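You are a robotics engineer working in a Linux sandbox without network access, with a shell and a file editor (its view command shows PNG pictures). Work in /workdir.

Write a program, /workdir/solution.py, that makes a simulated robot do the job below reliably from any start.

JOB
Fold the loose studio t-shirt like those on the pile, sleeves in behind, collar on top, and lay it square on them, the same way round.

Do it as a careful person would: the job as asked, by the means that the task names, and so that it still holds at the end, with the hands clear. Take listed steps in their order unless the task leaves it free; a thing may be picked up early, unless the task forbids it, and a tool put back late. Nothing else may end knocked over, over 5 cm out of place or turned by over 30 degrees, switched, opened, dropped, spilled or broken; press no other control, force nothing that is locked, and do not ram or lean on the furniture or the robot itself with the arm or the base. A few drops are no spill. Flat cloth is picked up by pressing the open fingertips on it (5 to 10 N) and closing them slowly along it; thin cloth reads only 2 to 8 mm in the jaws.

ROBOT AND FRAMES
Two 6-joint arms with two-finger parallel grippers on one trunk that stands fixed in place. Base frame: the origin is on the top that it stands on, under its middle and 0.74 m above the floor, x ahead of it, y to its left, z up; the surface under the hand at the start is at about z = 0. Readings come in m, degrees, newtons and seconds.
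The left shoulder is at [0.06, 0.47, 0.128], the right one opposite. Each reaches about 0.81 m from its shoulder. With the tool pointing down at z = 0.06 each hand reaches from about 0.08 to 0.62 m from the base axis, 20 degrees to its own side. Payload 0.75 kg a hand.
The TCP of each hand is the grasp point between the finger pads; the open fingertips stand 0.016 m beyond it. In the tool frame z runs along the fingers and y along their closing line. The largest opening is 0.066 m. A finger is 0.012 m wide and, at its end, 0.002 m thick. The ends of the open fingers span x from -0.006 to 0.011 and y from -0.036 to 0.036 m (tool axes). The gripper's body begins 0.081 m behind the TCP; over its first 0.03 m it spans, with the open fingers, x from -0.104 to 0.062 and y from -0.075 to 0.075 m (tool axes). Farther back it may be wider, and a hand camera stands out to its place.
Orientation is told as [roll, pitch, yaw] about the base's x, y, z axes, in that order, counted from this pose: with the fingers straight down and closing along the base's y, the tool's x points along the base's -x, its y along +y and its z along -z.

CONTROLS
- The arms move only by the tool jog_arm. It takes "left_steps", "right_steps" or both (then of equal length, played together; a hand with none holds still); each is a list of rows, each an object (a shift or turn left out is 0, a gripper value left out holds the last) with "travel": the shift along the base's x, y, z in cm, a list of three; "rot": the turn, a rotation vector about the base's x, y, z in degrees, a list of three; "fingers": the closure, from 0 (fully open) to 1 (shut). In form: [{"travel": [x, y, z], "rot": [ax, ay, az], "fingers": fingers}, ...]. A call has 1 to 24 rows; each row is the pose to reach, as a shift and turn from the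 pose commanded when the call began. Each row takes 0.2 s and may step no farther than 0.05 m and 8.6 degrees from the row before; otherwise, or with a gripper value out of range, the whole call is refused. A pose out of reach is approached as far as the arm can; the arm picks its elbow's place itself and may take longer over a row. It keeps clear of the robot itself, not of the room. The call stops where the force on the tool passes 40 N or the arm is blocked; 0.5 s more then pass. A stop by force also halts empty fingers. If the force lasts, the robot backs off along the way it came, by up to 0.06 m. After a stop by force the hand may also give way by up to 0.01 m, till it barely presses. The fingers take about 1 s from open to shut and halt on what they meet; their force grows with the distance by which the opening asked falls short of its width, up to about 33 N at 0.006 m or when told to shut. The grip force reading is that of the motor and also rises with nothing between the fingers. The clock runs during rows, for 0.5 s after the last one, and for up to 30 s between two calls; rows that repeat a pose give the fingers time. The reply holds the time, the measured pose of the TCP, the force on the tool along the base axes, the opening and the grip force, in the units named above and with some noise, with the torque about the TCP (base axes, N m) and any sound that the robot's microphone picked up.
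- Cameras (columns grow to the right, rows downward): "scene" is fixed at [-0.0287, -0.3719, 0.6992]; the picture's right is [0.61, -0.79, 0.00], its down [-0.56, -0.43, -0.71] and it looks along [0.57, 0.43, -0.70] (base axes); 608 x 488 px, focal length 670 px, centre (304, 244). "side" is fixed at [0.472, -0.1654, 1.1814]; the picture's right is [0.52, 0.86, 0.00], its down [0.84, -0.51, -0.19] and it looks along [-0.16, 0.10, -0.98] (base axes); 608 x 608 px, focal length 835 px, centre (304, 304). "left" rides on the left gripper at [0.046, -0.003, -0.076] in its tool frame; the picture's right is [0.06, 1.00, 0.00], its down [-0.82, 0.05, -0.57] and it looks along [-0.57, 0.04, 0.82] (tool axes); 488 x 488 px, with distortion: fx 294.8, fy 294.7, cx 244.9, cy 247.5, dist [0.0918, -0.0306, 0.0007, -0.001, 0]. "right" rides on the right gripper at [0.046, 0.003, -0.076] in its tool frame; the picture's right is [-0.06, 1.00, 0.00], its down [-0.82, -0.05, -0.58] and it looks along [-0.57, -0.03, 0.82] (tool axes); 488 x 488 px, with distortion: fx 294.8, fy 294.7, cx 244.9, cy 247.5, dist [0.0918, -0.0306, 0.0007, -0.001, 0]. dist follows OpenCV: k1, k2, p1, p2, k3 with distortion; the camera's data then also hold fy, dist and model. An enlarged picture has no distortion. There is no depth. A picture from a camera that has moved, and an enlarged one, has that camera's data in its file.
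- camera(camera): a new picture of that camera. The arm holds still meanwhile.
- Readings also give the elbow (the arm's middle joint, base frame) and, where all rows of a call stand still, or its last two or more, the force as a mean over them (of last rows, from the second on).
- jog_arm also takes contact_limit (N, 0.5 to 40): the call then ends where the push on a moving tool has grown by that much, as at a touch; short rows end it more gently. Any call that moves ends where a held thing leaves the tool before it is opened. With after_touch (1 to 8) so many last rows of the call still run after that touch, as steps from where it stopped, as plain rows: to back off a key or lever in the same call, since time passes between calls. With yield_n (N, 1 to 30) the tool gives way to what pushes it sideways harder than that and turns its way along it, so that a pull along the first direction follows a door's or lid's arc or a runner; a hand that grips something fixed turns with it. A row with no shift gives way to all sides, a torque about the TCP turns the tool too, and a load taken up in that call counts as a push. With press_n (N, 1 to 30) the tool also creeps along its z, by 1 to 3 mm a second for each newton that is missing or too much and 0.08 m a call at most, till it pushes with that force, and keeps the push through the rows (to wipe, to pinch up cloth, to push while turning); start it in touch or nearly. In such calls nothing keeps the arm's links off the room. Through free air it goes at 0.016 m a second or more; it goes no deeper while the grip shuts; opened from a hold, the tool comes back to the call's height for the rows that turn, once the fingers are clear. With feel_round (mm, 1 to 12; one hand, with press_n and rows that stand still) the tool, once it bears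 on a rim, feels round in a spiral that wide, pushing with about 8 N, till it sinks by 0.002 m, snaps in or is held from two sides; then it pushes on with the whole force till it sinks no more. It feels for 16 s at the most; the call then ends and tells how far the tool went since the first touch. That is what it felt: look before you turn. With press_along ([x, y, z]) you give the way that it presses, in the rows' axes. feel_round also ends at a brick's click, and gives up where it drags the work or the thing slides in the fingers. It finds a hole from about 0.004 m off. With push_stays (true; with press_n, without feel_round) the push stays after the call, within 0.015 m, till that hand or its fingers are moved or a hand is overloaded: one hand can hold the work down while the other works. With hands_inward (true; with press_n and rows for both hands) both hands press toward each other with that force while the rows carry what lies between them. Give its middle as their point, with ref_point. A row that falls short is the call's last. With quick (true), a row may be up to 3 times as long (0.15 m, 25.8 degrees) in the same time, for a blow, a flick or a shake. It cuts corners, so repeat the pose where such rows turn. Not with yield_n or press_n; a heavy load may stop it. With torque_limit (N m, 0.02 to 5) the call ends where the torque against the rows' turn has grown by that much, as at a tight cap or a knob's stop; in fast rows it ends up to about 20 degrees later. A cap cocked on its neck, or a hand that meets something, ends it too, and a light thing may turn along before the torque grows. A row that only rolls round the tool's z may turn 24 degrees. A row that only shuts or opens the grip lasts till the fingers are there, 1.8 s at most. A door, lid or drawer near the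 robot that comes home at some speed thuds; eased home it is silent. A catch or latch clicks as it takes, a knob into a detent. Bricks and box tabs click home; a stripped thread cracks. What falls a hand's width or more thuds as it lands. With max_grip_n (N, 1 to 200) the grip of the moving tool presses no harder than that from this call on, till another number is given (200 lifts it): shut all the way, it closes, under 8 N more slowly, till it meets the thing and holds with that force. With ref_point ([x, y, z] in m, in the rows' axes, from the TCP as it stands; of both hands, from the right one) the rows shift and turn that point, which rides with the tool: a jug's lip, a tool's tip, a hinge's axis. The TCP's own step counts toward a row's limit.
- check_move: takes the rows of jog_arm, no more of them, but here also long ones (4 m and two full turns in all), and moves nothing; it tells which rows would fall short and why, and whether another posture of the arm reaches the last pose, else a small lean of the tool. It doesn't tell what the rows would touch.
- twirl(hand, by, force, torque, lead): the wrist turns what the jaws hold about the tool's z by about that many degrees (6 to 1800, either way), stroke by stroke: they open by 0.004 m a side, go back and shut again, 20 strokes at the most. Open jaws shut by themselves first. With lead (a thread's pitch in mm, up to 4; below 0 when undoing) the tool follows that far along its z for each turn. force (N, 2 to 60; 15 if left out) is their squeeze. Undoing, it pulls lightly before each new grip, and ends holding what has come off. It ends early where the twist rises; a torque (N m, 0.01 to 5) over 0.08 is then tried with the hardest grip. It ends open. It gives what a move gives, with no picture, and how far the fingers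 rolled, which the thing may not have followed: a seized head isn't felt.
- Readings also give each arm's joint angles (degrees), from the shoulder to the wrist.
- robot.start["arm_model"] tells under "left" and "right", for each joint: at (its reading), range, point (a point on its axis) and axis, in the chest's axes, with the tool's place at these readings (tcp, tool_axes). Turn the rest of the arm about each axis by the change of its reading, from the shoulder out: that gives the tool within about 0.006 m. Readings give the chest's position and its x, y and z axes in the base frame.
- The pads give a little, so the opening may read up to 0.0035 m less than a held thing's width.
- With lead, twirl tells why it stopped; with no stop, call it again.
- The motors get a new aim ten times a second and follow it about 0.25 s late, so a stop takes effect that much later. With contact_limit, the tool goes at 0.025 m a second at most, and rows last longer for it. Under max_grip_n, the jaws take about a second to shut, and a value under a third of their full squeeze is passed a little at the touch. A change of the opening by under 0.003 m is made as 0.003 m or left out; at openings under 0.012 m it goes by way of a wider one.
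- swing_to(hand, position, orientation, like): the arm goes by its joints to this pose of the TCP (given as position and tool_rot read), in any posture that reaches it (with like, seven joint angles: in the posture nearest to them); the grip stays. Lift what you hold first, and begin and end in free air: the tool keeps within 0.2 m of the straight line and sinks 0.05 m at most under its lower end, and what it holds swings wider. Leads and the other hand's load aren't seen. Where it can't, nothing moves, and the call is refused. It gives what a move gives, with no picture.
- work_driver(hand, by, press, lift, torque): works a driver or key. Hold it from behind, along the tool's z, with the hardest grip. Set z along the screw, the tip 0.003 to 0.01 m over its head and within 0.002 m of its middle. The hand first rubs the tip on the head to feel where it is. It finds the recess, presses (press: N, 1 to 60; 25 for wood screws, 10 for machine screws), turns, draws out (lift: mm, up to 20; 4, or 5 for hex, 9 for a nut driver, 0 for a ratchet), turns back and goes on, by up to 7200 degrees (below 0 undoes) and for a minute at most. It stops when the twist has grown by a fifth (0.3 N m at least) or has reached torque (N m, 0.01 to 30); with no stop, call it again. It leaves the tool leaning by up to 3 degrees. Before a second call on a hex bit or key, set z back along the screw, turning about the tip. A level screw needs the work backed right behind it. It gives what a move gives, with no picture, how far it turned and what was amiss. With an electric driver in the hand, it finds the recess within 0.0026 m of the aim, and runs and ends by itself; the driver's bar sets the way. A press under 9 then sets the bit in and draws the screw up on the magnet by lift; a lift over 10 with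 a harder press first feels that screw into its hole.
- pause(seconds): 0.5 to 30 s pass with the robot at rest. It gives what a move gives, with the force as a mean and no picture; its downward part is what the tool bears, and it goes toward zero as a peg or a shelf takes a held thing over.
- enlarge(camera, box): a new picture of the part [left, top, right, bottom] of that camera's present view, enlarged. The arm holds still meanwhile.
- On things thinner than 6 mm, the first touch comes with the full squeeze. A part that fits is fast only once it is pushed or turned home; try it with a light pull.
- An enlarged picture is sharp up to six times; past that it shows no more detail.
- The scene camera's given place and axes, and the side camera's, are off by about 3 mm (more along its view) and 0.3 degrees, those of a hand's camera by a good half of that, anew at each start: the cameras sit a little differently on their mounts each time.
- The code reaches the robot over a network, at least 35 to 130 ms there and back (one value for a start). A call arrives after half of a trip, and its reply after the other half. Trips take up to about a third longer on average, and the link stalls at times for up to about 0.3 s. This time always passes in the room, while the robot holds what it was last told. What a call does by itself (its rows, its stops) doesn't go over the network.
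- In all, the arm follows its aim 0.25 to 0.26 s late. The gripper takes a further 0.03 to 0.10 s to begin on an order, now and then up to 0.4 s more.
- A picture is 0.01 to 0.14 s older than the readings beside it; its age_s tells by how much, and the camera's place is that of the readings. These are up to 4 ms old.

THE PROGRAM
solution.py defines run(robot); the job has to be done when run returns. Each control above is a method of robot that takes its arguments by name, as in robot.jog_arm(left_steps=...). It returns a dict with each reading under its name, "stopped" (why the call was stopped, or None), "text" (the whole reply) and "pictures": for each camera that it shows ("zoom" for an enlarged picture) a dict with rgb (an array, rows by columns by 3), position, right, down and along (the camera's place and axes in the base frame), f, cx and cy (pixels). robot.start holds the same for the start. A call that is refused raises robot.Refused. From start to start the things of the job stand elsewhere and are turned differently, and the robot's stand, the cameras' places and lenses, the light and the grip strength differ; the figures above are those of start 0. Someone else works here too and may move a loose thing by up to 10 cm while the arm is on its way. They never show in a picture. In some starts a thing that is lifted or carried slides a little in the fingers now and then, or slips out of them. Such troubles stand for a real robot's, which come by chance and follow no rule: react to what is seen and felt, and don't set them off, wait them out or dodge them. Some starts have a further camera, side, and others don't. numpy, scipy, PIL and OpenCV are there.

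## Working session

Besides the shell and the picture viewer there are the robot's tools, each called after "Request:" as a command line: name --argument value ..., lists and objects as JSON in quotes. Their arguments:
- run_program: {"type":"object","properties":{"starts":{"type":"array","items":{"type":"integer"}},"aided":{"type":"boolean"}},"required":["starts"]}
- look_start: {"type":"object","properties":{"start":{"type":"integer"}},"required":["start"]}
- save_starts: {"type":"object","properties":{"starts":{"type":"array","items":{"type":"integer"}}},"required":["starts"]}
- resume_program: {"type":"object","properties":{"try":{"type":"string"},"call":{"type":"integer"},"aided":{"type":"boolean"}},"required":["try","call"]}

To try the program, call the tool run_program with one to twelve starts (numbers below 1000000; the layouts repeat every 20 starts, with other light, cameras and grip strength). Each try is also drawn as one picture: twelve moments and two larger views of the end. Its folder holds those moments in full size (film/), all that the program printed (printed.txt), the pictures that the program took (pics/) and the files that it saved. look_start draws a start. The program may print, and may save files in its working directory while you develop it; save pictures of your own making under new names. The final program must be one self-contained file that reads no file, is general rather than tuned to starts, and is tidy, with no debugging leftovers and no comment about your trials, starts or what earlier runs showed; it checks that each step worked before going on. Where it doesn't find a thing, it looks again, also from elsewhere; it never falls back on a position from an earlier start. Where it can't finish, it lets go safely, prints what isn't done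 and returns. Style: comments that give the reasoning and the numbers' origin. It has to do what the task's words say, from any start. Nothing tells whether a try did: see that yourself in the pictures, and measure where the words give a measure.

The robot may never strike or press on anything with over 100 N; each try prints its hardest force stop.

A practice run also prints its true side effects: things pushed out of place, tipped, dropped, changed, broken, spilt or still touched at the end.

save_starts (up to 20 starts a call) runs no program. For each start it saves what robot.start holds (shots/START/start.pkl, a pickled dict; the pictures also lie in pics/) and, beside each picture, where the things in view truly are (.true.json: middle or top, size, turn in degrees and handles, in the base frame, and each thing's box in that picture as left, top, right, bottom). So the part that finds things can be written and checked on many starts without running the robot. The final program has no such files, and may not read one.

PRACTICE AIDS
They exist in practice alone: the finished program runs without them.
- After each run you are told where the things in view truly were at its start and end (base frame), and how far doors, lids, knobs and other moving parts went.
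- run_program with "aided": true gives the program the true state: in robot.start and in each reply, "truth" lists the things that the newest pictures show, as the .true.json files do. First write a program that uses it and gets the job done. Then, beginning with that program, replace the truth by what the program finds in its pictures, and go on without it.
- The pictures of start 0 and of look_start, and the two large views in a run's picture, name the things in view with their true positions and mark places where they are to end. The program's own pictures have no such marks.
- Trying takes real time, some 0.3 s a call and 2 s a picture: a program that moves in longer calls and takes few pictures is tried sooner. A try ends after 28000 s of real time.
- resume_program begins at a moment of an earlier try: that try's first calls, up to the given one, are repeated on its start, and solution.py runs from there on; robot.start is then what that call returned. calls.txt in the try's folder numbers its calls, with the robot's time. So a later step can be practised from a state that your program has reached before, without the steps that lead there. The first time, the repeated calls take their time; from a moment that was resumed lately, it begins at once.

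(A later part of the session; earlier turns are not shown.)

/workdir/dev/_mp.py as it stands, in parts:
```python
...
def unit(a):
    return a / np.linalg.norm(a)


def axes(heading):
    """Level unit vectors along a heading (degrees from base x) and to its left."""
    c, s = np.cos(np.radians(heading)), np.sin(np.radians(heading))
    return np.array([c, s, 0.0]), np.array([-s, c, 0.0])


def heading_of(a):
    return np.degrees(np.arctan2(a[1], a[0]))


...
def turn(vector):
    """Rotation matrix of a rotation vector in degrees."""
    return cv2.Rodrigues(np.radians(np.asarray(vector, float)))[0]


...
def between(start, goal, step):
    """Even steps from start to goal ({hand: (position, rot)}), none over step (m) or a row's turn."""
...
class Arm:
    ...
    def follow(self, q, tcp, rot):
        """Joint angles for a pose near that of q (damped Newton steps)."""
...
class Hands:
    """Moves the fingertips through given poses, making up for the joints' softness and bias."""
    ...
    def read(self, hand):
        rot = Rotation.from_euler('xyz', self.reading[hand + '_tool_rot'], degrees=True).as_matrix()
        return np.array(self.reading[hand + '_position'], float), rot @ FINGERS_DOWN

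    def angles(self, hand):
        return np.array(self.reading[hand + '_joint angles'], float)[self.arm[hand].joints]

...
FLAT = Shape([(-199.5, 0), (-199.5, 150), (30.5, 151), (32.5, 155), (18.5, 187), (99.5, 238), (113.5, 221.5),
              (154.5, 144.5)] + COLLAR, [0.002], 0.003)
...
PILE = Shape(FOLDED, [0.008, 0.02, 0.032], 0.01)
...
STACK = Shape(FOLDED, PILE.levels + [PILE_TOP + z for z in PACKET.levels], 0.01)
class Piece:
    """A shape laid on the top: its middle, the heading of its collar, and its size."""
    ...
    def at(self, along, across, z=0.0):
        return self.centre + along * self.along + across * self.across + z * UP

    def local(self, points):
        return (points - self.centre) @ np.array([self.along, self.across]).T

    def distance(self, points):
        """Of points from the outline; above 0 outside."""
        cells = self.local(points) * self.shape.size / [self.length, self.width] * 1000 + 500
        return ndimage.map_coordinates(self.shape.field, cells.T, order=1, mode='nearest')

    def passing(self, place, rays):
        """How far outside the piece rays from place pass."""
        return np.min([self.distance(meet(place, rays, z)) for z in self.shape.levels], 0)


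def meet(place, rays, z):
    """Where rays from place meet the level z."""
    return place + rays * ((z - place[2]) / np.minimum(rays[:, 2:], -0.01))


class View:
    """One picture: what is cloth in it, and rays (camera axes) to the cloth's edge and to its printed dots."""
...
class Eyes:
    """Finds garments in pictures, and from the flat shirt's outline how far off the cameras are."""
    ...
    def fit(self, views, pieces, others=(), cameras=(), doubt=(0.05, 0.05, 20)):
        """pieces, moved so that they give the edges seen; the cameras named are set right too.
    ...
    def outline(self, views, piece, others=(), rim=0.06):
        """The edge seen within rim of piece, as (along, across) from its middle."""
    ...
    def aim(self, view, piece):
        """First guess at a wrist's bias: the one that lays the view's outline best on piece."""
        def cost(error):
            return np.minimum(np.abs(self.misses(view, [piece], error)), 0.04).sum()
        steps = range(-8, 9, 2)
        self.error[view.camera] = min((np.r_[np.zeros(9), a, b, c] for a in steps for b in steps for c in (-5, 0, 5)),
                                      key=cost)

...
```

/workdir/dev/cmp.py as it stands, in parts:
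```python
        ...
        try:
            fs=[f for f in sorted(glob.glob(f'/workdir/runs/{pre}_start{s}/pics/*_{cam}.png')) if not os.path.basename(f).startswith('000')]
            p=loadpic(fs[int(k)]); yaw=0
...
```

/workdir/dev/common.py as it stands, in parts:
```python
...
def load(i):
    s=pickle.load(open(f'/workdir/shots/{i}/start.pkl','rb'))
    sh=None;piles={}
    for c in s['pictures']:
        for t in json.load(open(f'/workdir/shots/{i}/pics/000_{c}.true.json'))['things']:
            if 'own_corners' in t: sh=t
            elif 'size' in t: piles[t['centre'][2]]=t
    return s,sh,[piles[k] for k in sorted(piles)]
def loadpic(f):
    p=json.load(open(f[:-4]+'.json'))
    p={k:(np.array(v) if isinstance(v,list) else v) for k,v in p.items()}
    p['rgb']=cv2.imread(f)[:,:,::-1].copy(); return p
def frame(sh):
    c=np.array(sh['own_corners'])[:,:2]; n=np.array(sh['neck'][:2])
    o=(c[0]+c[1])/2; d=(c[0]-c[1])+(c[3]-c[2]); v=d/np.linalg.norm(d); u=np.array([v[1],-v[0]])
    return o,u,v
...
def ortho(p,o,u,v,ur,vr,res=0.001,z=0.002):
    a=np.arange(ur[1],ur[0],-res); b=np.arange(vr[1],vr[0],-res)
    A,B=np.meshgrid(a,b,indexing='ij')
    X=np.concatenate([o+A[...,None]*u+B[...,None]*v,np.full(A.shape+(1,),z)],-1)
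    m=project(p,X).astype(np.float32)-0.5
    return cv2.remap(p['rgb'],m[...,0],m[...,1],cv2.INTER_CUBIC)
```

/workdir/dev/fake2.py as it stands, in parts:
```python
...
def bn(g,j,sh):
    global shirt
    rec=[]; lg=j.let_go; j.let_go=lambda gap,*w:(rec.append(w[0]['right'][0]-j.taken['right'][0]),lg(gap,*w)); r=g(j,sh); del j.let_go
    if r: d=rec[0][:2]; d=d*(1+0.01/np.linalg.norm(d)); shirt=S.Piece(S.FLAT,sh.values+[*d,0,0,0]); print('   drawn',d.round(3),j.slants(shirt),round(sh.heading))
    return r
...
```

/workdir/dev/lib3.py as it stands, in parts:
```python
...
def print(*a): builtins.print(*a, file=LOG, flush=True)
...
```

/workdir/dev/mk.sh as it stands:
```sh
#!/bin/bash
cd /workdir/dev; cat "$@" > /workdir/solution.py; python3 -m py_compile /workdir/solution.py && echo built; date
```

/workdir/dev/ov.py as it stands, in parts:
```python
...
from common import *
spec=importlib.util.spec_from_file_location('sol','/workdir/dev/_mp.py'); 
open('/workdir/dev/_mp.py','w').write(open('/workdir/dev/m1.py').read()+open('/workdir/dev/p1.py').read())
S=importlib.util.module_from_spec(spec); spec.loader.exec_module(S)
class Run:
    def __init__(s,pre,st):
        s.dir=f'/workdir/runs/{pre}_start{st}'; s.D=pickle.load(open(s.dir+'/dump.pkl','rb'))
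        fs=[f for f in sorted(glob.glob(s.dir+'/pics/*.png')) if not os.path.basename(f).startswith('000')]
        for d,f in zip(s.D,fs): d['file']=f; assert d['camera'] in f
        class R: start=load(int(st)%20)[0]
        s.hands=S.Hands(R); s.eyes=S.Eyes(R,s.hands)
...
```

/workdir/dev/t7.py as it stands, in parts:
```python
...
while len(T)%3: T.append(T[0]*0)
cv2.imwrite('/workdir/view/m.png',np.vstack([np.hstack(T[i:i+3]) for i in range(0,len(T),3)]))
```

```bash
cd /workdir/dev; sed -i 's/,j.slants(shirt),round(sh.heading))/,round(sh.heading))/' fake2.py; OMP_NUM_THREADS=1 python3 fake2.py $(seq 0 39) 2>&1 | tr '\n' ';' | cut -c1-2500; echo; ./mk.sh h0.py m1.py p1.py j1.py; python3 -m pyflakes /workdir/solution.py 2>&1 | head; wc /workdir/solution.py; head -20 /workdir/solution.py
```

```text
   drawn [-0.019  0.067] 17;   0 close 20 0.054 [ 0.239 -0.011  0.202] [ 0.489 -0.072  0.245];0 118;1 97;2 104;3 98;4 96;5 98;   6 trunk left 0 [0.06  0.148 0.271];6 105;   drawn [-0.019  0.067] 7;7 116;8 103;   drawn [-0.012  0.038] 11;9 119;   drawn [-0.012  0.038] 9;10 118;   drawn [-0.013  0.038] 4;11 116;   drawn [-0.011  0.054] 6;12 115;   drawn [-0.011  0.038] 2;13 119;14 99;15 102;16 100;17 101;   drawn [-0.015  0.037] 4;18 116;   drawn [-0.014  0.038] 5;19 116;   drawn [-0.019  0.067] 17;   0 close 20 0.054 [ 0.239 -0.011  0.202] [ 0.489 -0.072  0.245];20 119;21 98;22 104;23 98;24 96;25 99;   6 trunk left 0 [0.06  0.148 0.271];26 104;   drawn [-0.019  0.067] 7;27 116;28 104;   drawn [-0.012  0.038] 11;29 118;   drawn [-0.012  0.038] 9;30 118;   drawn [-0.013  0.038] 4;31 116;   drawn [-0.011  0.054] 6;32 115;   drawn [-0.011  0.038] 2;33 119;34 99;35 102;36 99;37 101;   drawn [-0.015  0.037] 4;38 116;   drawn [-0.014  0.038] 5;39 116;

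built
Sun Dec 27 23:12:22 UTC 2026
python3.13: No module named pyflakes
  916  6219 48517 /workdir/solution.py
"""Folds the loose t-shirt like those on the pile and lays it square on them.

The shirt lies face up and has to end face up, so every fold goes underneath:
1. Both hands pinch the left fold line and lift the shirt. Its right side, hanging lowest, is laid
   face down, the body is drawn back over it, and the left side is dragged under: a strip remains.
2. The strip is lifted by its middle and laid down with the collar half on top of the hem half.
3. The left hand tows this packet onto the pile, centres it if need be, and pats it flat.
Each step begins by finding the shirt in the shape that the step before must have left.

Lengths are in m and angles in degrees. A garment's "along" points to its collar, its "across" to the left of that.
"""
import cv2
import numpy as np
from scipy import ndimage, optimize
from scipy.spatial.transform import Rotation

HANDS = ('left', 'right')
SIDE = {'left': 1, 'right': -1}
UP = np.array([0.0, 0.0, 1.0])
```

Request:
run_program --starts '[1000,1001,1002,1003,1004,1005,1006,1007,1008,1009,1010,1011]' --aided false

```text
start 1000: the program ran to its end; ended at 135 s after 93 calls; force stops 0; side effects: none; picture: runs/029_start1000/film.png
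truly, at the start (base frame, m): blue studio t-shirt middle [0.431, -0.164, 0.002], its own corners (two of the hem, then the upper outer ends) [[0.192, -0.079, 0.002], [0.279, -0.367, 0.002], [0.595, -0.355, 0.003], [0.462, 0.086, 0.003]], the middle of its top edge [0.604, -0.112, 0.002], 100% lying open; folded blue t-shirt middle [0.231, 0.238, 0.03], turned -111.0 degrees; folded blue t-shirt middle [0.231, 0.229, 0.01], turned -114.0 degrees
truly, at the end (base frame, m): blue studio t-shirt middle [0.223, 0.245, 0.053], its own corners (two of the hem, then the upper outer ends) [[0.315, 0.268, 0.042], [0.287, 0.187, 0.05], [0.276, 0.279, 0.059], [0.249, 0.184, 0.057]], the middle of its top edge [0.317, 0.211, 0.045], 27% lying open; folded blue t-shirt middle [0.231, 0.238, 0.03], turned -111.0 degrees; folded blue t-shirt middle [0.231, 0.229, 0.01], turned -114.0 degrees

start 1001: the program ran to its end; ended at 111 s after 72 calls; force stops 0; side effects: none; picture: runs/029_start1001/film.png
truly, at the start (base frame, m): blue studio t-shirt middle [0.427, -0.1, 0.002], its own corners (two of the hem, then the upper outer ends) [[0.212, 0.036, 0.002], [0.233, -0.264, 0.003], [0.544, -0.322, 0.003], [0.512, 0.137, 0.003]], the middle of its top edge [0.607, -0.087, 0.002], 100% lying open; folded blue t-shirt middle [0.249, 0.219, 0.03], turned -107.0 degrees; folded blue t-shirt middle [0.249, 0.21, 0.01], turned -110.0 degrees
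truly, at the end (base frame, m): blue studio t-shirt middle [0.233, 0.231, 0.054], its own corners (two of the hem, then the upper outer ends) [[0.329, 0.29, 0.041], [0.298, 0.171, 0.046], [0.283, 0.252, 0.045], [0.26, 0.169, 0.055]], the middle of its top edge [0.329, 0.196, 0.042], 27% lying open; folded blue t-shirt middle [0.249, 0.219, 0.03], turned -107.0 degrees; folded blue t-shirt middle [0.249, 0.21, 0.01], turned -110.0 degrees

start 1002: the program ran to its end; ended at 117 s after 72 calls; force stops 0; side effects: none; picture: runs/029_start1002/film.png
truly, at the start (base frame, m): blue studio t-shirt middle [0.302, -0.11, 0.002], its own corners (two of the hem, then the upper outer ends) [[0.106, 0.053, 0.002], [0.088, -0.248, 0.002], [0.388, -0.346, 0.003], [0.417, 0.113, 0.003]], the middle of its top edge [0.482, -0.121, 0.002], 100% lying open; folded blue t-shirt middle [0.308, 0.332, 0.03], turned -111.0 degrees; folded blue t-shirt middle [0.307, 0.323, 0.01], turned -113.0 degrees
truly, at the end (base frame, m): blue studio t-shirt middle [0.295, 0.339, 0.055], its own corners (two of the hem, then the upper outer ends) [[0.382, 0.369, 0.042], [0.328, 0.253, 0.045], [0.319, 0.326, 0.046], [0.328, 0.282, 0.051]], the middle of its top edge [0.399, 0.312, 0.043], 28% lying open; folded blue t-shirt middle [0.308, 0.332, 0.03], turned -111.0 degrees; folded blue t-shirt middle [0.307, 0.323, 0.01], turned -113.0 degrees

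start 1003: the program ran to its end; ended at 109 s after 70 calls; force stops 0; side effects: none; picture: runs/029_start1003/film.png
truly, at the start (base frame, m): blue studio t-shirt middle [0.431, -0.099, 0.002], its own corners (two of the hem, then the upper outer ends) [[0.215, 0.037, 0.002], [0.237, -0.264, 0.002], [0.548, -0.321, 0.003], [0.515, 0.138, 0.003]], the middle of its top edge [0.61, -0.085, 0.002], 100% lying open; folded blue t-shirt middle [0.255, 0.233, 0.03], turned -102.0 degrees; folded blue t-shirt middle [0.257, 0.225, 0.01], turned -104.0 degrees
truly, at the end (base frame, m): blue studio t-shirt middle [0.242, 0.235, 0.055], its own corners (two of the hem, then the upper outer ends) [[0.353, 0.291, 0.044], [0.323, 0.175, 0.046], [0.264, 0.263, 0.046], [0.251, 0.181, 0.058]], the middle of its top edge [0.339, 0.227, 0.042], 26% lying open; folded blue t-shirt middle [0.255, 0.233, 0.03], turned -102.0 degrees; folded blue t-shirt middle [0.257, 0.225, 0.01], turned -104.0 degrees

start 1004: the program ran to its end; ended at 109 s after 72 calls; force stops 0; side effects: none; picture: runs/029_start1004/film.png
truly, at the start (base frame, m): blue studio t-shirt middle [0.379, -0.144, 0.002], its own corners (two of the hem, then the upper outer ends) [[0.163, -0.008, 0.002], [0.185, -0.309, 0.002], [0.496, -0.366, 0.003], [0.463, 0.093, 0.003]], the middle of its top edge [0.558, -0.13, 0.002], 100% lying open; folded blue t-shirt middle [0.168, 0.162, 0.03], turned -70.0 degrees; folded blue t-shirt middle [0.175, 0.161, 0.01], turned -73.0 degrees
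truly, at the end (base frame, m): blue studio t-shirt middle [0.162, 0.167, 0.052], its own corners (two of the hem, then the upper outer ends) [[0.223, 0.239, 0.047], [0.258, 0.148, 0.046], [0.213, 0.177, 0.045], [0.218, 0.145, 0.053]], the middle of its top edge [0.255, 0.212, 0.043], 29% lying open; folded blue t-shirt middle [0.168, 0.162, 0.03], turned -70.0 degrees; folded blue t-shirt middle [0.175, 0.161, 0.01], turned -73.0 degrees

start 1005: the program ran to its end; ended at 117 s after 70 calls; force stops 0; side effects: none; picture: runs/029_start1005/film.png
truly, at the start (base frame, m): blue studio t-shirt middle [0.42, -0.084, 0.002], its own corners (two of the hem, then the upper outer ends) [[0.2, 0.045, 0.002], [0.232, -0.255, 0.002], [0.544, -0.302, 0.003], [0.496, 0.156, 0.003]], the middle of its top edge [0.599, -0.065, 0.002], 100% lying open; folded blue t-shirt middle [0.248, 0.261, 0.03], turned -86.0 degrees; folded blue t-shirt middle [0.255, 0.255, 0.01], turned -89.0 degrees
truly, at the end (base frame, m): blue studio t-shirt middle [0.243, 0.254, 0.053], its own corners (two of the hem, then the upper outer ends) [[0.317, 0.296, 0.043], [0.327, 0.229, 0.045], [0.289, 0.296, 0.058], [0.305, 0.224, 0.054]], the middle of its top edge [0.345, 0.258, 0.042], 27% lying open; folded blue t-shirt middle [0.248, 0.261, 0.03], turned -86.0 degrees; folded blue t-shirt middle [0.255, 0.255, 0.01], turned -89.0 degrees

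start 1006: the program ran to its end; ended at 119 s after 72 calls; force stops 0; side effects: none; picture: runs/029_start1006/film.png
truly, at the start (base frame, m): blue studio t-shirt middle [0.32, -0.099, 0.002], its own corners (two of the hem, then the upper outer ends) [[0.107, 0.04, 0.002], [0.124, -0.261, 0.003], [0.434, -0.323, 0.003], [0.407, 0.137, 0.003]], the middle of its top edge [0.5, -0.088, 0.002], 100% lying open; folded blue t-shirt middle [0.148, 0.265, 0.03], turned -81.0 degrees; folded blue t-shirt middle [0.155, 0.263, 0.01], turned -84.0 degrees
truly, at the end (base frame, m): blue studio t-shirt middle [0.15, 0.265, 0.053], its own corners (two of the hem, then the upper outer ends) [[0.22, 0.321, 0.044], [0.229, 0.238, 0.046], [0.197, 0.289, 0.046], [0.203, 0.255, 0.052]], the middle of its top edge [0.255, 0.279, 0.033], 30% lying open; folded blue t-shirt middle [0.148, 0.265, 0.03], turned -81.0 degrees; folded blue t-shirt middle [0.155, 0.263, 0.01], turned -84.0 degrees

start 1007: the program ran to its end; ended at 133 s after 93 calls; force stops 0; side effects: none; picture: runs/029_start1007/film.png
truly, at the start (base frame, m): blue studio t-shirt middle [0.412, -0.194, 0.002], its own corners (two of the hem, then the upper outer ends) [[0.19, -0.07, 0.002], [0.227, -0.369, 0.002], [0.54, -0.41, 0.003], [0.483, 0.046, 0.003]], the middle of its top edge [0.591, -0.172, 0.002], 100% lying open; folded blue t-shirt middle [0.419, 0.239, 0.03], turned -92.0 degrees; folded blue t-shirt middle [0.425, 0.232, 0.01], turned -95.0 degrees
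truly, at the end (base frame, m): blue studio t-shirt middle [0.417, 0.233, 0.054], its own corners (two of the hem, then the upper outer ends) [[0.5, 0.28, 0.05], [0.496, 0.203, 0.046], [0.459, 0.266, 0.047], [0.457, 0.181, 0.06]], the middle of its top edge [0.523, 0.239, 0.04], 26% lying open; folded blue t-shirt middle [0.419, 0.239, 0.03], turned -92.0 degrees; folded blue t-shirt middle [0.425, 0.232, 0.01], turned -95.0 degrees

start 1008: the program ran to its end; ended at 124 s after 72 calls; force stops 0; side effects: none; picture: runs/029_start1008/film.png
truly, at the start (base frame, m): blue studio t-shirt middle [0.369, -0.095, 0.002], its own corners (two of the hem, then the upper outer ends) [[0.148, 0.03, 0.002], [0.183, -0.269, 0.002], [0.496, -0.312, 0.003], [0.442, 0.145, 0.003]], the middle of its top edge [0.548, -0.074, 0.002], 100% lying open; folded blue t-shirt middle [0.274, 0.321, 0.03], turned -95.0 degrees; folded blue t-shirt middle [0.279, 0.314, 0.01], turned -97.0 degrees
truly, at the end (base frame, m): blue studio t-shirt middle [0.263, 0.313, 0.054], its own corners (two of the hem, then the upper outer ends) [[0.344, 0.359, 0.042], [0.326, 0.25, 0.047], [0.313, 0.325, 0.046], [0.322, 0.272, 0.053]], the middle of its top edge [0.365, 0.295, 0.042], 29% lying open; folded blue t-shirt middle [0.274, 0.321, 0.03], turned -95.0 degrees; folded blue t-shirt middle [0.279, 0.314, 0.01], turned -97.0 degrees

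start 1009: the program ran to its end; ended at 163 s after 106 calls; force stops 0; side effects: none; picture: runs/029_start1009/film.png
truly, at the start (base frame, m): blue studio t-shirt middle [0.426, -0.149, 0.002], its own corners (two of the hem, then the upper outer ends) [[0.196, -0.039, 0.002], [0.252, -0.335, 0.002], [0.568, -0.357, 0.003], [0.482, 0.096, 0.003]], the middle of its top edge [0.603, -0.116, 0.002], 100% lying open; folded blue t-shirt middle [0.37, 0.262, 0.03], turned -85.0 degrees; folded blue t-shirt middle [0.377, 0.257, 0.01], turned -87.0 degrees
truly, at the end (base frame, m): blue studio t-shirt middle [0.353, 0.261, 0.053], its own corners (two of the hem, then the upper outer ends) [[0.42, 0.344, 0.047], [0.41, 0.21, 0.044], [0.386, 0.298, 0.046], [0.425, 0.217, 0.047]], the middle of its top edge [0.461, 0.275, 0.042], 30% lying open; folded blue t-shirt middle [0.37, 0.262, 0.03], turned -85.0 degrees; folded blue t-shirt middle [0.377, 0.257, 0.01], turned -87.0 degrees
Trying again: the pinch was too thin

start 1010: the program ran to its end; ended at 147 s after 93 calls; force stops 0; side effects: none; picture: runs/029_start1010/film.png
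truly, at the start (base frame, m): blue studio t-shirt middle [0.42, -0.146, 0.002], its own corners (two of the hem, then the upper outer ends) [[0.193, -0.032, 0.002], [0.242, -0.328, 0.002], [0.557, -0.357, 0.003], [0.481, 0.097, 0.003]], the middle of its top edge [0.597, -0.116, 0.002], 100% lying open; folded blue t-shirt middle [0.24, 0.257, 0.03], turned -55.0 degrees; folded blue t-shirt middle [0.247, 0.251, 0.01], turned -58.0 degrees
truly, at the end (base frame, m): blue studio t-shirt middle [0.232, 0.255, 0.053], its own corners (two of the hem, then the upper outer ends) [[0.269, 0.34, 0.043], [0.317, 0.272, 0.046], [0.252, 0.308, 0.047], [0.308, 0.274, 0.054]], the middle of its top edge [0.315, 0.313, 0.042], 28% lying open; folded blue t-shirt middle [0.24, 0.257, 0.03], turned -55.0 degrees; folded blue t-shirt middle [0.247, 0.251, 0.01], turned -58.0 degrees

start 1011: the program ran to its end; ended at 146 s after 93 calls; force stops 0; side effects: none; picture: runs/029_start1011/film.png
truly, at the start (base frame, m): blue studio t-shirt middle [0.427, -0.15, 0.002], its own corners (two of the hem, then the upper outer ends) [[0.212, -0.014, 0.002], [0.233, -0.314, 0.003], [0.544, -0.372, 0.003], [0.512, 0.087, 0.003]], the middle of its top edge [0.607, -0.137, 0.002], 100% lying open; folded blue t-shirt middle [0.325, 0.23, 0.03], turned -65.0 degrees; folded blue t-shirt middle [0.332, 0.229, 0.01], turned -67.0 degrees
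truly, at the end (base frame, m): blue studio t-shirt middle [0.315, 0.219, 0.056], its own corners (two of the hem, then the upper outer ends) [[0.354, 0.301, 0.051], [0.394, 0.209, 0.046], [0.338, 0.256, 0.046], [0.373, 0.197, 0.06]], the middle of its top edge [0.407, 0.276, 0.042], 27% lying open; folded blue t-shirt middle [0.325, 0.23, 0.03], turned -65.0 degrees; folded blue t-shirt middle [0.332, 0.229, 0.01], turned -67.0 degrees
```

```bash
cd /workdir/runs/029_start1000; ls . film pics; cat printed.txt; tail -5 calls.txt | cut -c1-200; cat pics/$(ls pics | grep json | tail -1)
```

```text
.:
calls.txt
film
film.png
pics
printed.txt
solution.py

film:
00_0s.png
01_10s.png
02_15s.png
03_33s.png
04_39s.png
05_57s.png
06_70s.png
07_82s.png
08_96s.png
09_109s.png
10_122s.png
11_135s.png

pics:
000_left.json
000_left.png
000_right.json
000_right.png
000_scene.json
000_scene.png
000_side.json
000_side.png
002_left.json
002_left.png
003_scene.json
003_scene.png
004_side.json
004_side.png
006_right.json
006_right.png
007_left.json
007_left.png
010_left.json
010_left.png
012_left.json
012_left.png
016_scene.json
016_scene.png
017_side.json
017_side.png
031_left.json
031_left.png
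032_scene.json
032_scene.png
033_side.json
033_side.png
035_right.json
035_right.png
036_left.json
036_left.png
040_scene.json
040_scene.png
041_side.json
041_side.png
061_right.json
061_right.png
064_scene.json
064_scene.png
065_side.json
065_side.png
082_right.json
082_right.png
084_left.json
084_left.png
088_scene.json
088_scene.png
089_side.json
089_side.png
103_left.json
103_left.png
110_left.json
110_left.png
89 122.4 s jog_arm
90 127.9 s jog_arm
91 132.4 s jog_arm
92 134.7 s jog_arm
93 134.7 s camera
{"position": [-0.0506, 0.2081, 0.36], "right": [-0.1081, 0.9939, -0.0227], "down": [0.4452, 0.0688, 0.8928], "along": [0.8888, 0.0864, -0.4499], "f": 294.8, "cx": 244.9, "cy": 247.5, "fy": 294.7, "dist": [0.0918, -0.0306, 0.0007, -0.001, 0], "model": "radial", "age_s": 0.042}
```

View /workdir/runs/029_start1001/film.png

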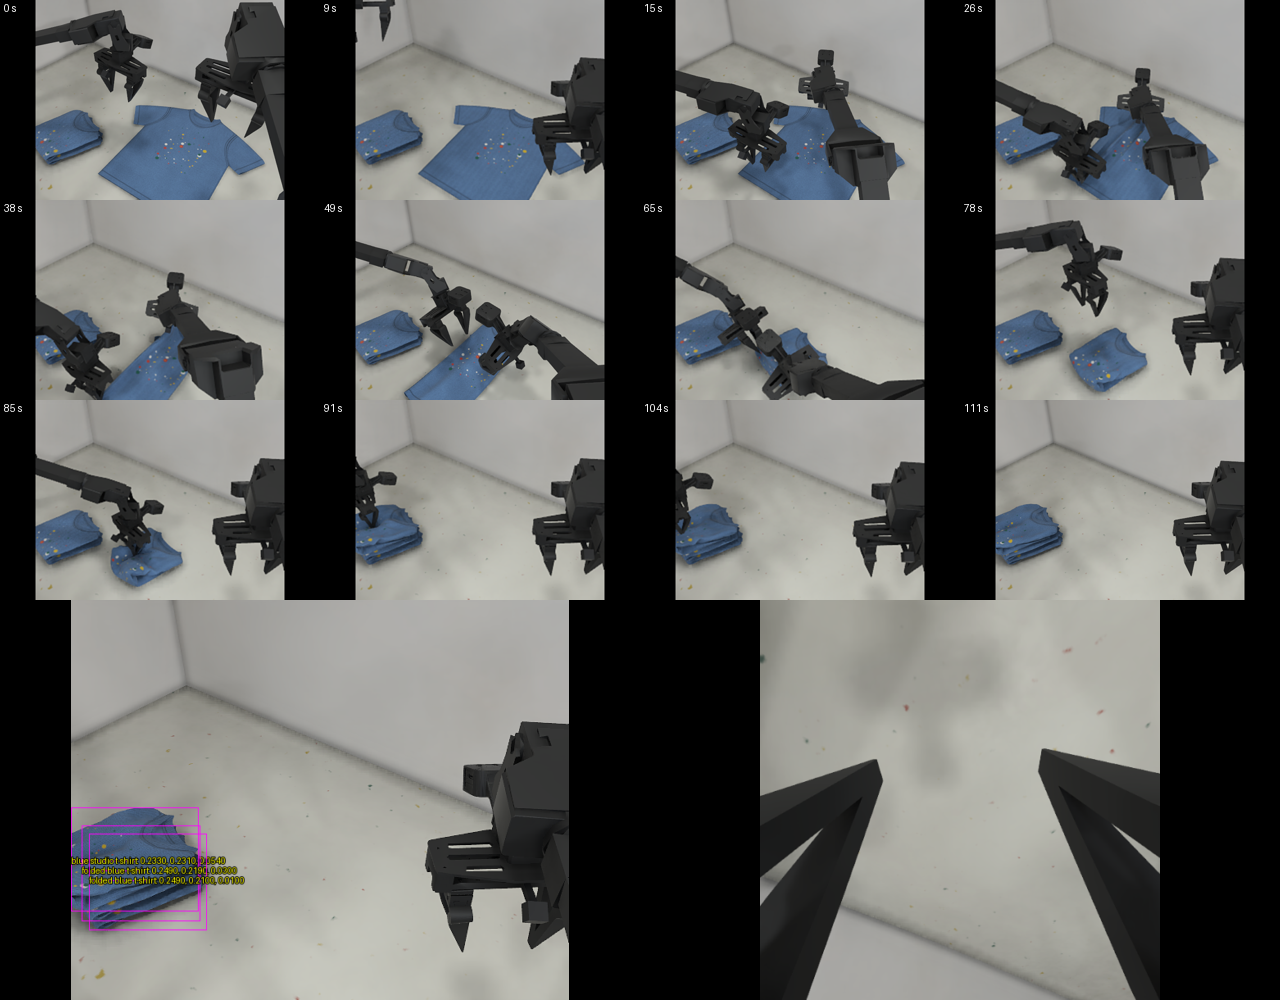

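```bash
cd /workdir/dev; cat > uv.py <<'EOF'
# uv.py RUN starts : final look at the stack of an unaided run, camera set right on the earlier look at the bare pile
import sys, os, importlib.util
from common import *
from scipy import optimize
open('/workdir/dev/_mp.py','w').write(open('/workdir/dev/m1.py').read()+open('/workdir/dev/p1.py').read())
spec=importlib.util.spec_from_file_location('sol','/workdir/dev/_mp.py'); S=importlib.util.module_from_spec(spec); spec.loader.exec_module(S)
pre=sys.argv[1]; starts=sys.argv[2].split(','); n=int(os.environ.get('N',400)); half=0.15; per=int(os.environ.get('PER',4)); ims=[]
for s in starts:
    d=f'/workdir/runs/{pre}_start{s}'; fs=sorted(glob.glob(d+'/pics/*.png'),key=lambda f:int(os.path.basename(f).split('_')[0]))
    k=max(i for i,f in enumerate(fs) if 'scene' in f); bare=[f for f in fs[:k] if 'left' in f][-1]; last=[f for f in fs if 'left' in f][-1]
    t=load(int(s)%20)[2][-1]; pile=S.Piece(S.PILE,[*t['centre'][:2],(t['yaw']+180)%180-90,*S.PILE.size])
    v=S.View('left',loadpic(bare),None)
    def stand(v,x):   # turn about the hand, 0.08 m ahead of the camera
        R=S.turn(x[:3]); piv=np.array([0,0.0,0.08]); return v.place+v.axes@(piv-R@piv+x[3:]),v.axes@R
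    def res(x,sc):
        pl,fr=stand(v,x); e=pile.passing(pl,v.edge@fr.T); return np.r_[e/np.sqrt(1+(e/sc)**2)/0.003,x[:3]/3,x[3:]/0.005]
    best=None
    for a in (-5,0,5):
      for b in (-5,0,5):
        x=np.array([a,b,0,0,0,0.])
        for sc in (0.03,0.008):
            r=optimize.least_squares(lambda y:res((y-100)*[1,1,1,.005,.005,.005],sc),x/[1,1,1,.005,.005,.005]+100,diff_step=1e-4,max_nfev=30); x=(r.x-100)*[1,1,1,.005,.005,.005]
        if best is None or r.cost<best[0]: best=(r.cost,x)
    x=best[1]; p=loadpic(last); w=S.View('left',p,None); pl,fr=stand(w,x); p.update(position=pl,right=fr[:,0],down=fr[:,1],along=fr[:,2])
    c=pile.centre[:2]; u=pile.along[:2]; vv=pile.across[:2]
    im=ortho(p,c,u,vv,(-half,half),(-half,half),2*half/n,0.055)[:n,:n,::-1].copy()
    im=np.clip(im*(225/np.percentile(im,90)),0,255).astype(np.uint8)
    px=lambda a,b:(int(n/2-b*n/2/half),int(n/2-a*n/2/half))
    cv2.rectangle(im,px(0.0995,0.09),px(-0.0995,-0.09),(0,200,0),1); cv2.rectangle(im,px(0.1245,0.115),px(-0.1245,-0.115),(0,0,255),1)
    cv2.putText(im,f'{s} tilt {np.degrees(np.arccos(S.unit(pl-pile.at(0,0,0.055))[2])):.0f}',(4,16),0,0.55,(0,0,255),1); ims.append(im)
    st=S.Piece(S.STACK,pile.values); rays=w.edge@fr.T; sp=np.array([S.meet(pl,rays,z) for z in S.STACK.levels]); dd=np.array([st.distance(q) for q in sp])
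    o=st.local(sp[dd.argmin(0),np.arange(len(rays))]); o=o[dd.min(0)<0.15]
    print(s,'outline mm back/front/left/right',np.round(1000*np.array([o[:,0].min(),o[:,0].max(),o[:,1].max(),o[:,1].min()])).astype(int),'cam',x[:3].round(1))
while len(ims)%per: ims.append(ims[0]*0)
cv2.imwrite('/workdir/view/m.png',np.vstack([np.hstack(ims[i:i+per]) for i in range(0,len(ims),per)]))
EOF
OMP_NUM_THREADS=1 python3 uv.py 029 $(seq -s, 1000 1011) 2>&1 | tail -20
cat > off.py <<'EOF'
# off.py: true end places in the pile's frame. lines: start cx cy necks x y
import sys
from common import *
for l in sys.stdin:
    a=l.split()
    if not a: continue
    t=load(int(a[0])%20)[2][-1]; h=np.radians((t['yaw']+180)%180-90); u=np.array([np.cos(h),np.sin(h)]); v=np.array([-u[1],u[0]]); c=np.array(t['centre'][:2])
    q=np.array(a[1:],float).reshape(-1,2)-c; print(a[0],'middle, neck (along, across) mm:',np.round(1000*np.c_[q@u,q@v]).astype(int).tolist())
EOF
python3 off.py <<'EOF'
1000 0.223 0.245 0.317 0.211
1001 0.233 0.231 0.329 0.196
1002 0.295 0.339 0.399 0.312
1003 0.242 0.235 0.339 0.227
1004 0.162 0.167 0.255 0.212
1005 0.243 0.254 0.345 0.258
1006 0.15 0.265 0.255 0.279
1007 0.417 0.233 0.523 0.239
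1008 0.263 0.313 0.365 0.295
1009 0.353 0.261 0.461 0.275
1010 0.232 0.255 0.315 0.313
1011 0.315 0.219 0.407 0.276
EOF
```

```text
1000 outline mm back/front/left/right [ -82   98   83 -104] cam [ 2.3 -0.  -2.2]
1001 outline mm back/front/left/right [-96  79  87 -99] cam [-0.7  1.8  0.1]
1002 outline mm back/front/left/right [-102   92   94  -96] cam [-1.1  0.3  1.1]
1003 outline mm back/front/left/right [-90  86  89 -91] cam [-1.1  0.   0.4]
1004 outline mm back/front/left/right [-90  99 104 -84] cam [-0.6 -0.5 -0.2]
1005 outline mm back/front/left/right [-90  93  87 -91] cam [-0.2 -1.5  2.7]
1006 outline mm back/front/left/right [ -88   99   99 -102] cam [-0.5 -0.9 -0.6]
1007 outline mm back/front/left/right [-93 103  87 -91] cam [-2.5 -3.6 -3. ]
1008 outline mm back/front/left/right [-107   71   86 -102] cam [-1.5  1.2  2. ]
1009 outline mm back/front/left/right [-125   90   71 -117] cam [-1.5 -1.4  0.9]
1010 outline mm back/front/left/right [-97  80 121 -71] cam [-4.6  1.9  4.3]
1011 outline mm back/front/left/right [-89  89  90 -81] cam [-2.8  0.3 -0.8]
1000 middle, neck (along, across) mm: [[-10, 4], [90, 6]]
1001 middle, neck (along, across) mm: [[-19, 7], [83, 1]]
1002 middle, neck (along, across) mm: [[-15, 2], [92, 14]]
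1003 middle, neck (along, across) mm: [[-13, -1], [83, 12]]
1004 middle, neck (along, across) mm: [[-4, 7], [99, 17]]
1005 middle, neck (along, across) mm: [[-5, -7], [97, -10]]
1006 middle, neck (along, across) mm: [[2, 0], [108, -3]]
1007 middle, neck (along, across) mm: [[-2, -6], [104, 4]]
1008 middle, neck (along, across) mm: [[-10, -9], [93, -18]]
1009 middle, neck (along, across) mm: [[-17, 0], [92, 5]]
1010 middle, neck (along, across) mm: [[-8, 3], [94, 3]]
1011 middle, neck (along, across) mm: [[-14, -6], [94, 7]]
```

View /workdir/view/m.png

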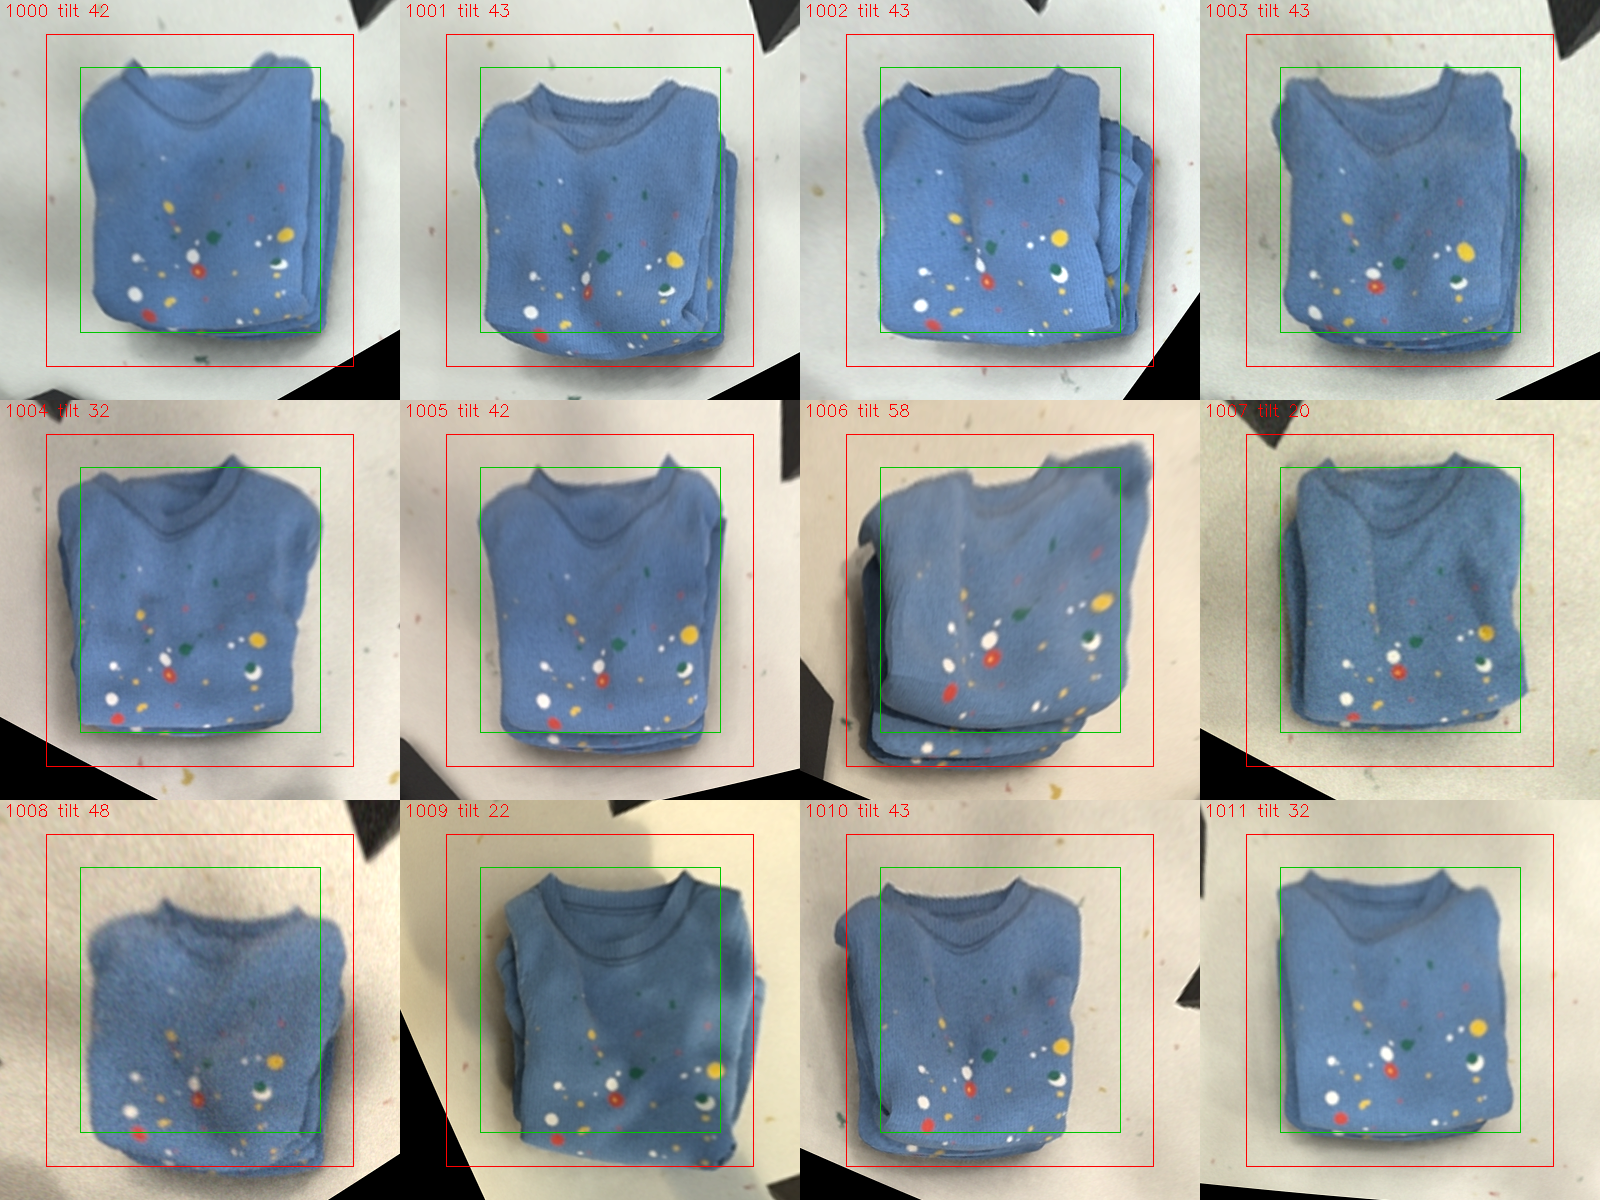

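```bash
cd /workdir/dev; cat > uv.py <<'EOF'
# uv.py RUN starts : last look of an unaided run; the arm's bias is fitted on earlier looks with the TRUE shirt and pile places
import sys, os, importlib.util
from common import *
open('/workdir/dev/_mp.py','w').write(open('/workdir/dev/m1.py').read()+open('/workdir/dev/p1.py').read())
spec=importlib.util.spec_from_file_location('sol','/workdir/dev/_mp.py'); S=importlib.util.module_from_spec(spec); spec.loader.exec_module(S)
pre=sys.argv[1]; starts=sys.argv[2].split(','); n=int(os.environ.get('N',400)); half=0.15; per=int(os.environ.get('PER',4))
NECK={}
if os.path.exists('ends.txt'):
    for l in open('ends.txt'):
        a=l.split()
        if a: NECK[a[0]]=np.array(a[1:],float).reshape(-1,2)
def one(s):
    d=f'/workdir/runs/{pre}_start{s}'; fs=sorted(glob.glob(d+'/pics/*.png'),key=lambda f:int(os.path.basename(f).split('_')[0]))
    st,sh,pls=load(int(s)%20); t=pls[-1]; pile=S.Piece(S.PILE,[*t['centre'][:2],(t['yaw']+180)%180-90,*S.PILE.size])
    o,u,_=frame(sh); shirt=S.Piece(S.FLAT,[*(o+0.1995*u),S.heading_of(u),*S.FLAT.size])
    class R: start=st
    H=S.Hands(R); E=S.Eyes(R,H); p0=st['pictures']['left']; tcp,rot=H.read('left'); A=np.array([p0[k] for k in ('right','down','along')]).T
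    mR=rot.T@A; mp=rot.T@(np.array(p0['position'])-tcp)
    def view(f):
        p=loadpic(f); r=np.array([p[k] for k in ('right','down','along')]).T@mR.T; c=p['position']-r@mp; q=H.angles('left')
        for w in S.between({0:(tcp,rot)},{0:(c,r)},0.02): q=H.arm['left'].follow(q,*w[0])
        return S.View('left',p,q)
    sc=[i for i,f in enumerate(fs) if 'scene' in f]; early=[f for f in fs[:sc[2]] if 'left' in f]
    bare=[f for f in fs[sc[-2]:sc[-1]] if 'left' in f][-1:]; last=[f for f in fs if 'left' in f][-1]
    V=[view(f) for f in early+bare]; E.aim(V[1],shirt)
    E.fit(V,[shirt,pile],cameras=['left'],doubt=(2e-4,2e-4,0.05)); E.fit(V,[shirt,pile],cameras=['left'],doubt=(2e-4,2e-4,0.05))
    w=view(last); pl,fr=E.stand(w); p=loadpic(last); p.update(position=pl,right=fr[:,0],down=fr[:,1],along=fr[:,2])
    im=ortho(p,pile.centre[:2],pile.along[:2],pile.across[:2],(-half,half),(-half,half),2*half/n,0.055)[:n,:n,::-1].copy()
    im=np.clip(im*(225/np.percentile(im,90)),0,255).astype(np.uint8)
    px=lambda a,b:(int(n/2-b*n/2/half),int(n/2-a*n/2/half))
    cv2.rectangle(im,px(0.0995,0.09),px(-0.0995,-0.09),(0,200,0),1); cv2.rectangle(im,px(0.1245,0.115),px(-0.1245,-0.115),(0,0,255),1)
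    txt=''
    if s in NECK:
        q=pile.local(np.c_[NECK[s],np.zeros(len(NECK[s]))]); cv2.circle(im,px(*q[1]),4,(0,255,255),2); txt='true middle, neck %s'%np.round(1000*q).astype(int).tolist()
    to=pile.local(pl[None])[0]; to=0.03*to/np.linalg.norm(to); cv2.arrowedLine(im,(35,n-35),(int(35-to[1]*900),int(n-35-to[0]*900)),(0,0,255),1)
    cv2.putText(im,f'{s} tilt {np.degrees(np.arccos(S.unit(pl-pile.at(0,0,0.055))[2])):.0f}',(4,16),0,0.55,(0,0,255),1)
    o=E.outline([w],S.Piece(S.STACK,pile.values),rim=0.15)
    return im,f"{s} outline back/front/left/right {np.round(1000*np.array([o[:,0].min(),o[:,0].max(),o[:,1].max(),o[:,1].min()])).astype(int)} {txt}"
from multiprocessing import Pool
with Pool(4) as P: out=P.map(one,starts)
ims=[a for a,_ in out]; print('\n'.join(b for _,b in out))
while len(ims)%per: ims.append(ims[0]*0)
cv2.imwrite('/workdir/view/m.png',np.vstack([np.hstack(ims[i:i+per]) for i in range(0,len(ims),per)]))
EOF
cat > ends.txt <<'EOF'
1000 0.223 0.245 0.317 0.211
1001 0.233 0.231 0.329 0.196
1002 0.295 0.339 0.399 0.312
1003 0.242 0.235 0.339 0.227
1004 0.162 0.167 0.255 0.212
1005 0.243 0.254 0.345 0.258
1006 0.15 0.265 0.255 0.279
1007 0.417 0.233 0.523 0.239
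1008 0.263 0.313 0.365 0.295
1009 0.353 0.261 0.461 0.275
1010 0.232 0.255 0.315 0.313
1011 0.315 0.219 0.407 0.276
EOF
time OMP_NUM_THREADS=1 python3 uv.py 029 $(seq -s, 1000 1011) 2>&1 | tail -20
```

```text
1000 outline back/front/left/right [-90  84  97 -86] true middle, neck [[-10, 4], [90, 6]]
1001 outline back/front/left/right [-91  81  91 -95] true middle, neck [[-19, 7], [83, 1]]
1002 outline back/front/left/right [-103   94   96  -96] true middle, neck [[-15, 2], [92, 14]]
1003 outline back/front/left/right [-89  84  87 -91] true middle, neck [[-13, -1], [83, 12]]
1004 outline back/front/left/right [-90  96 101 -85] true middle, neck [[-4, 7], [99, 17]]
1005 outline back/front/left/right [-88  92  84 -92] true middle, neck [[-5, -7], [97, -10]]
1006 outline back/front/left/right [-90  91  96 -99] true middle, neck [[2, 0], [108, -3]]
1007 outline back/front/left/right [-94 101  86 -89] true middle, neck [[-2, -6], [104, 4]]
1008 outline back/front/left/right [ -95   78   84 -105] true middle, neck [[-10, -9], [93, -18]]
1009 outline back/front/left/right [-116   96   89  -92] true middle, neck [[-17, 0], [92, 5]]
1010 outline back/front/left/right [-99  80  96 -86] true middle, neck [[-8, 3], [94, 3]]
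1011 outline back/front/left/right [-89  91  83 -89] true middle, neck [[-14, -6], [94, 7]]
real	0m25.038s
user	0m46.383s
sys	0m0.424s
```

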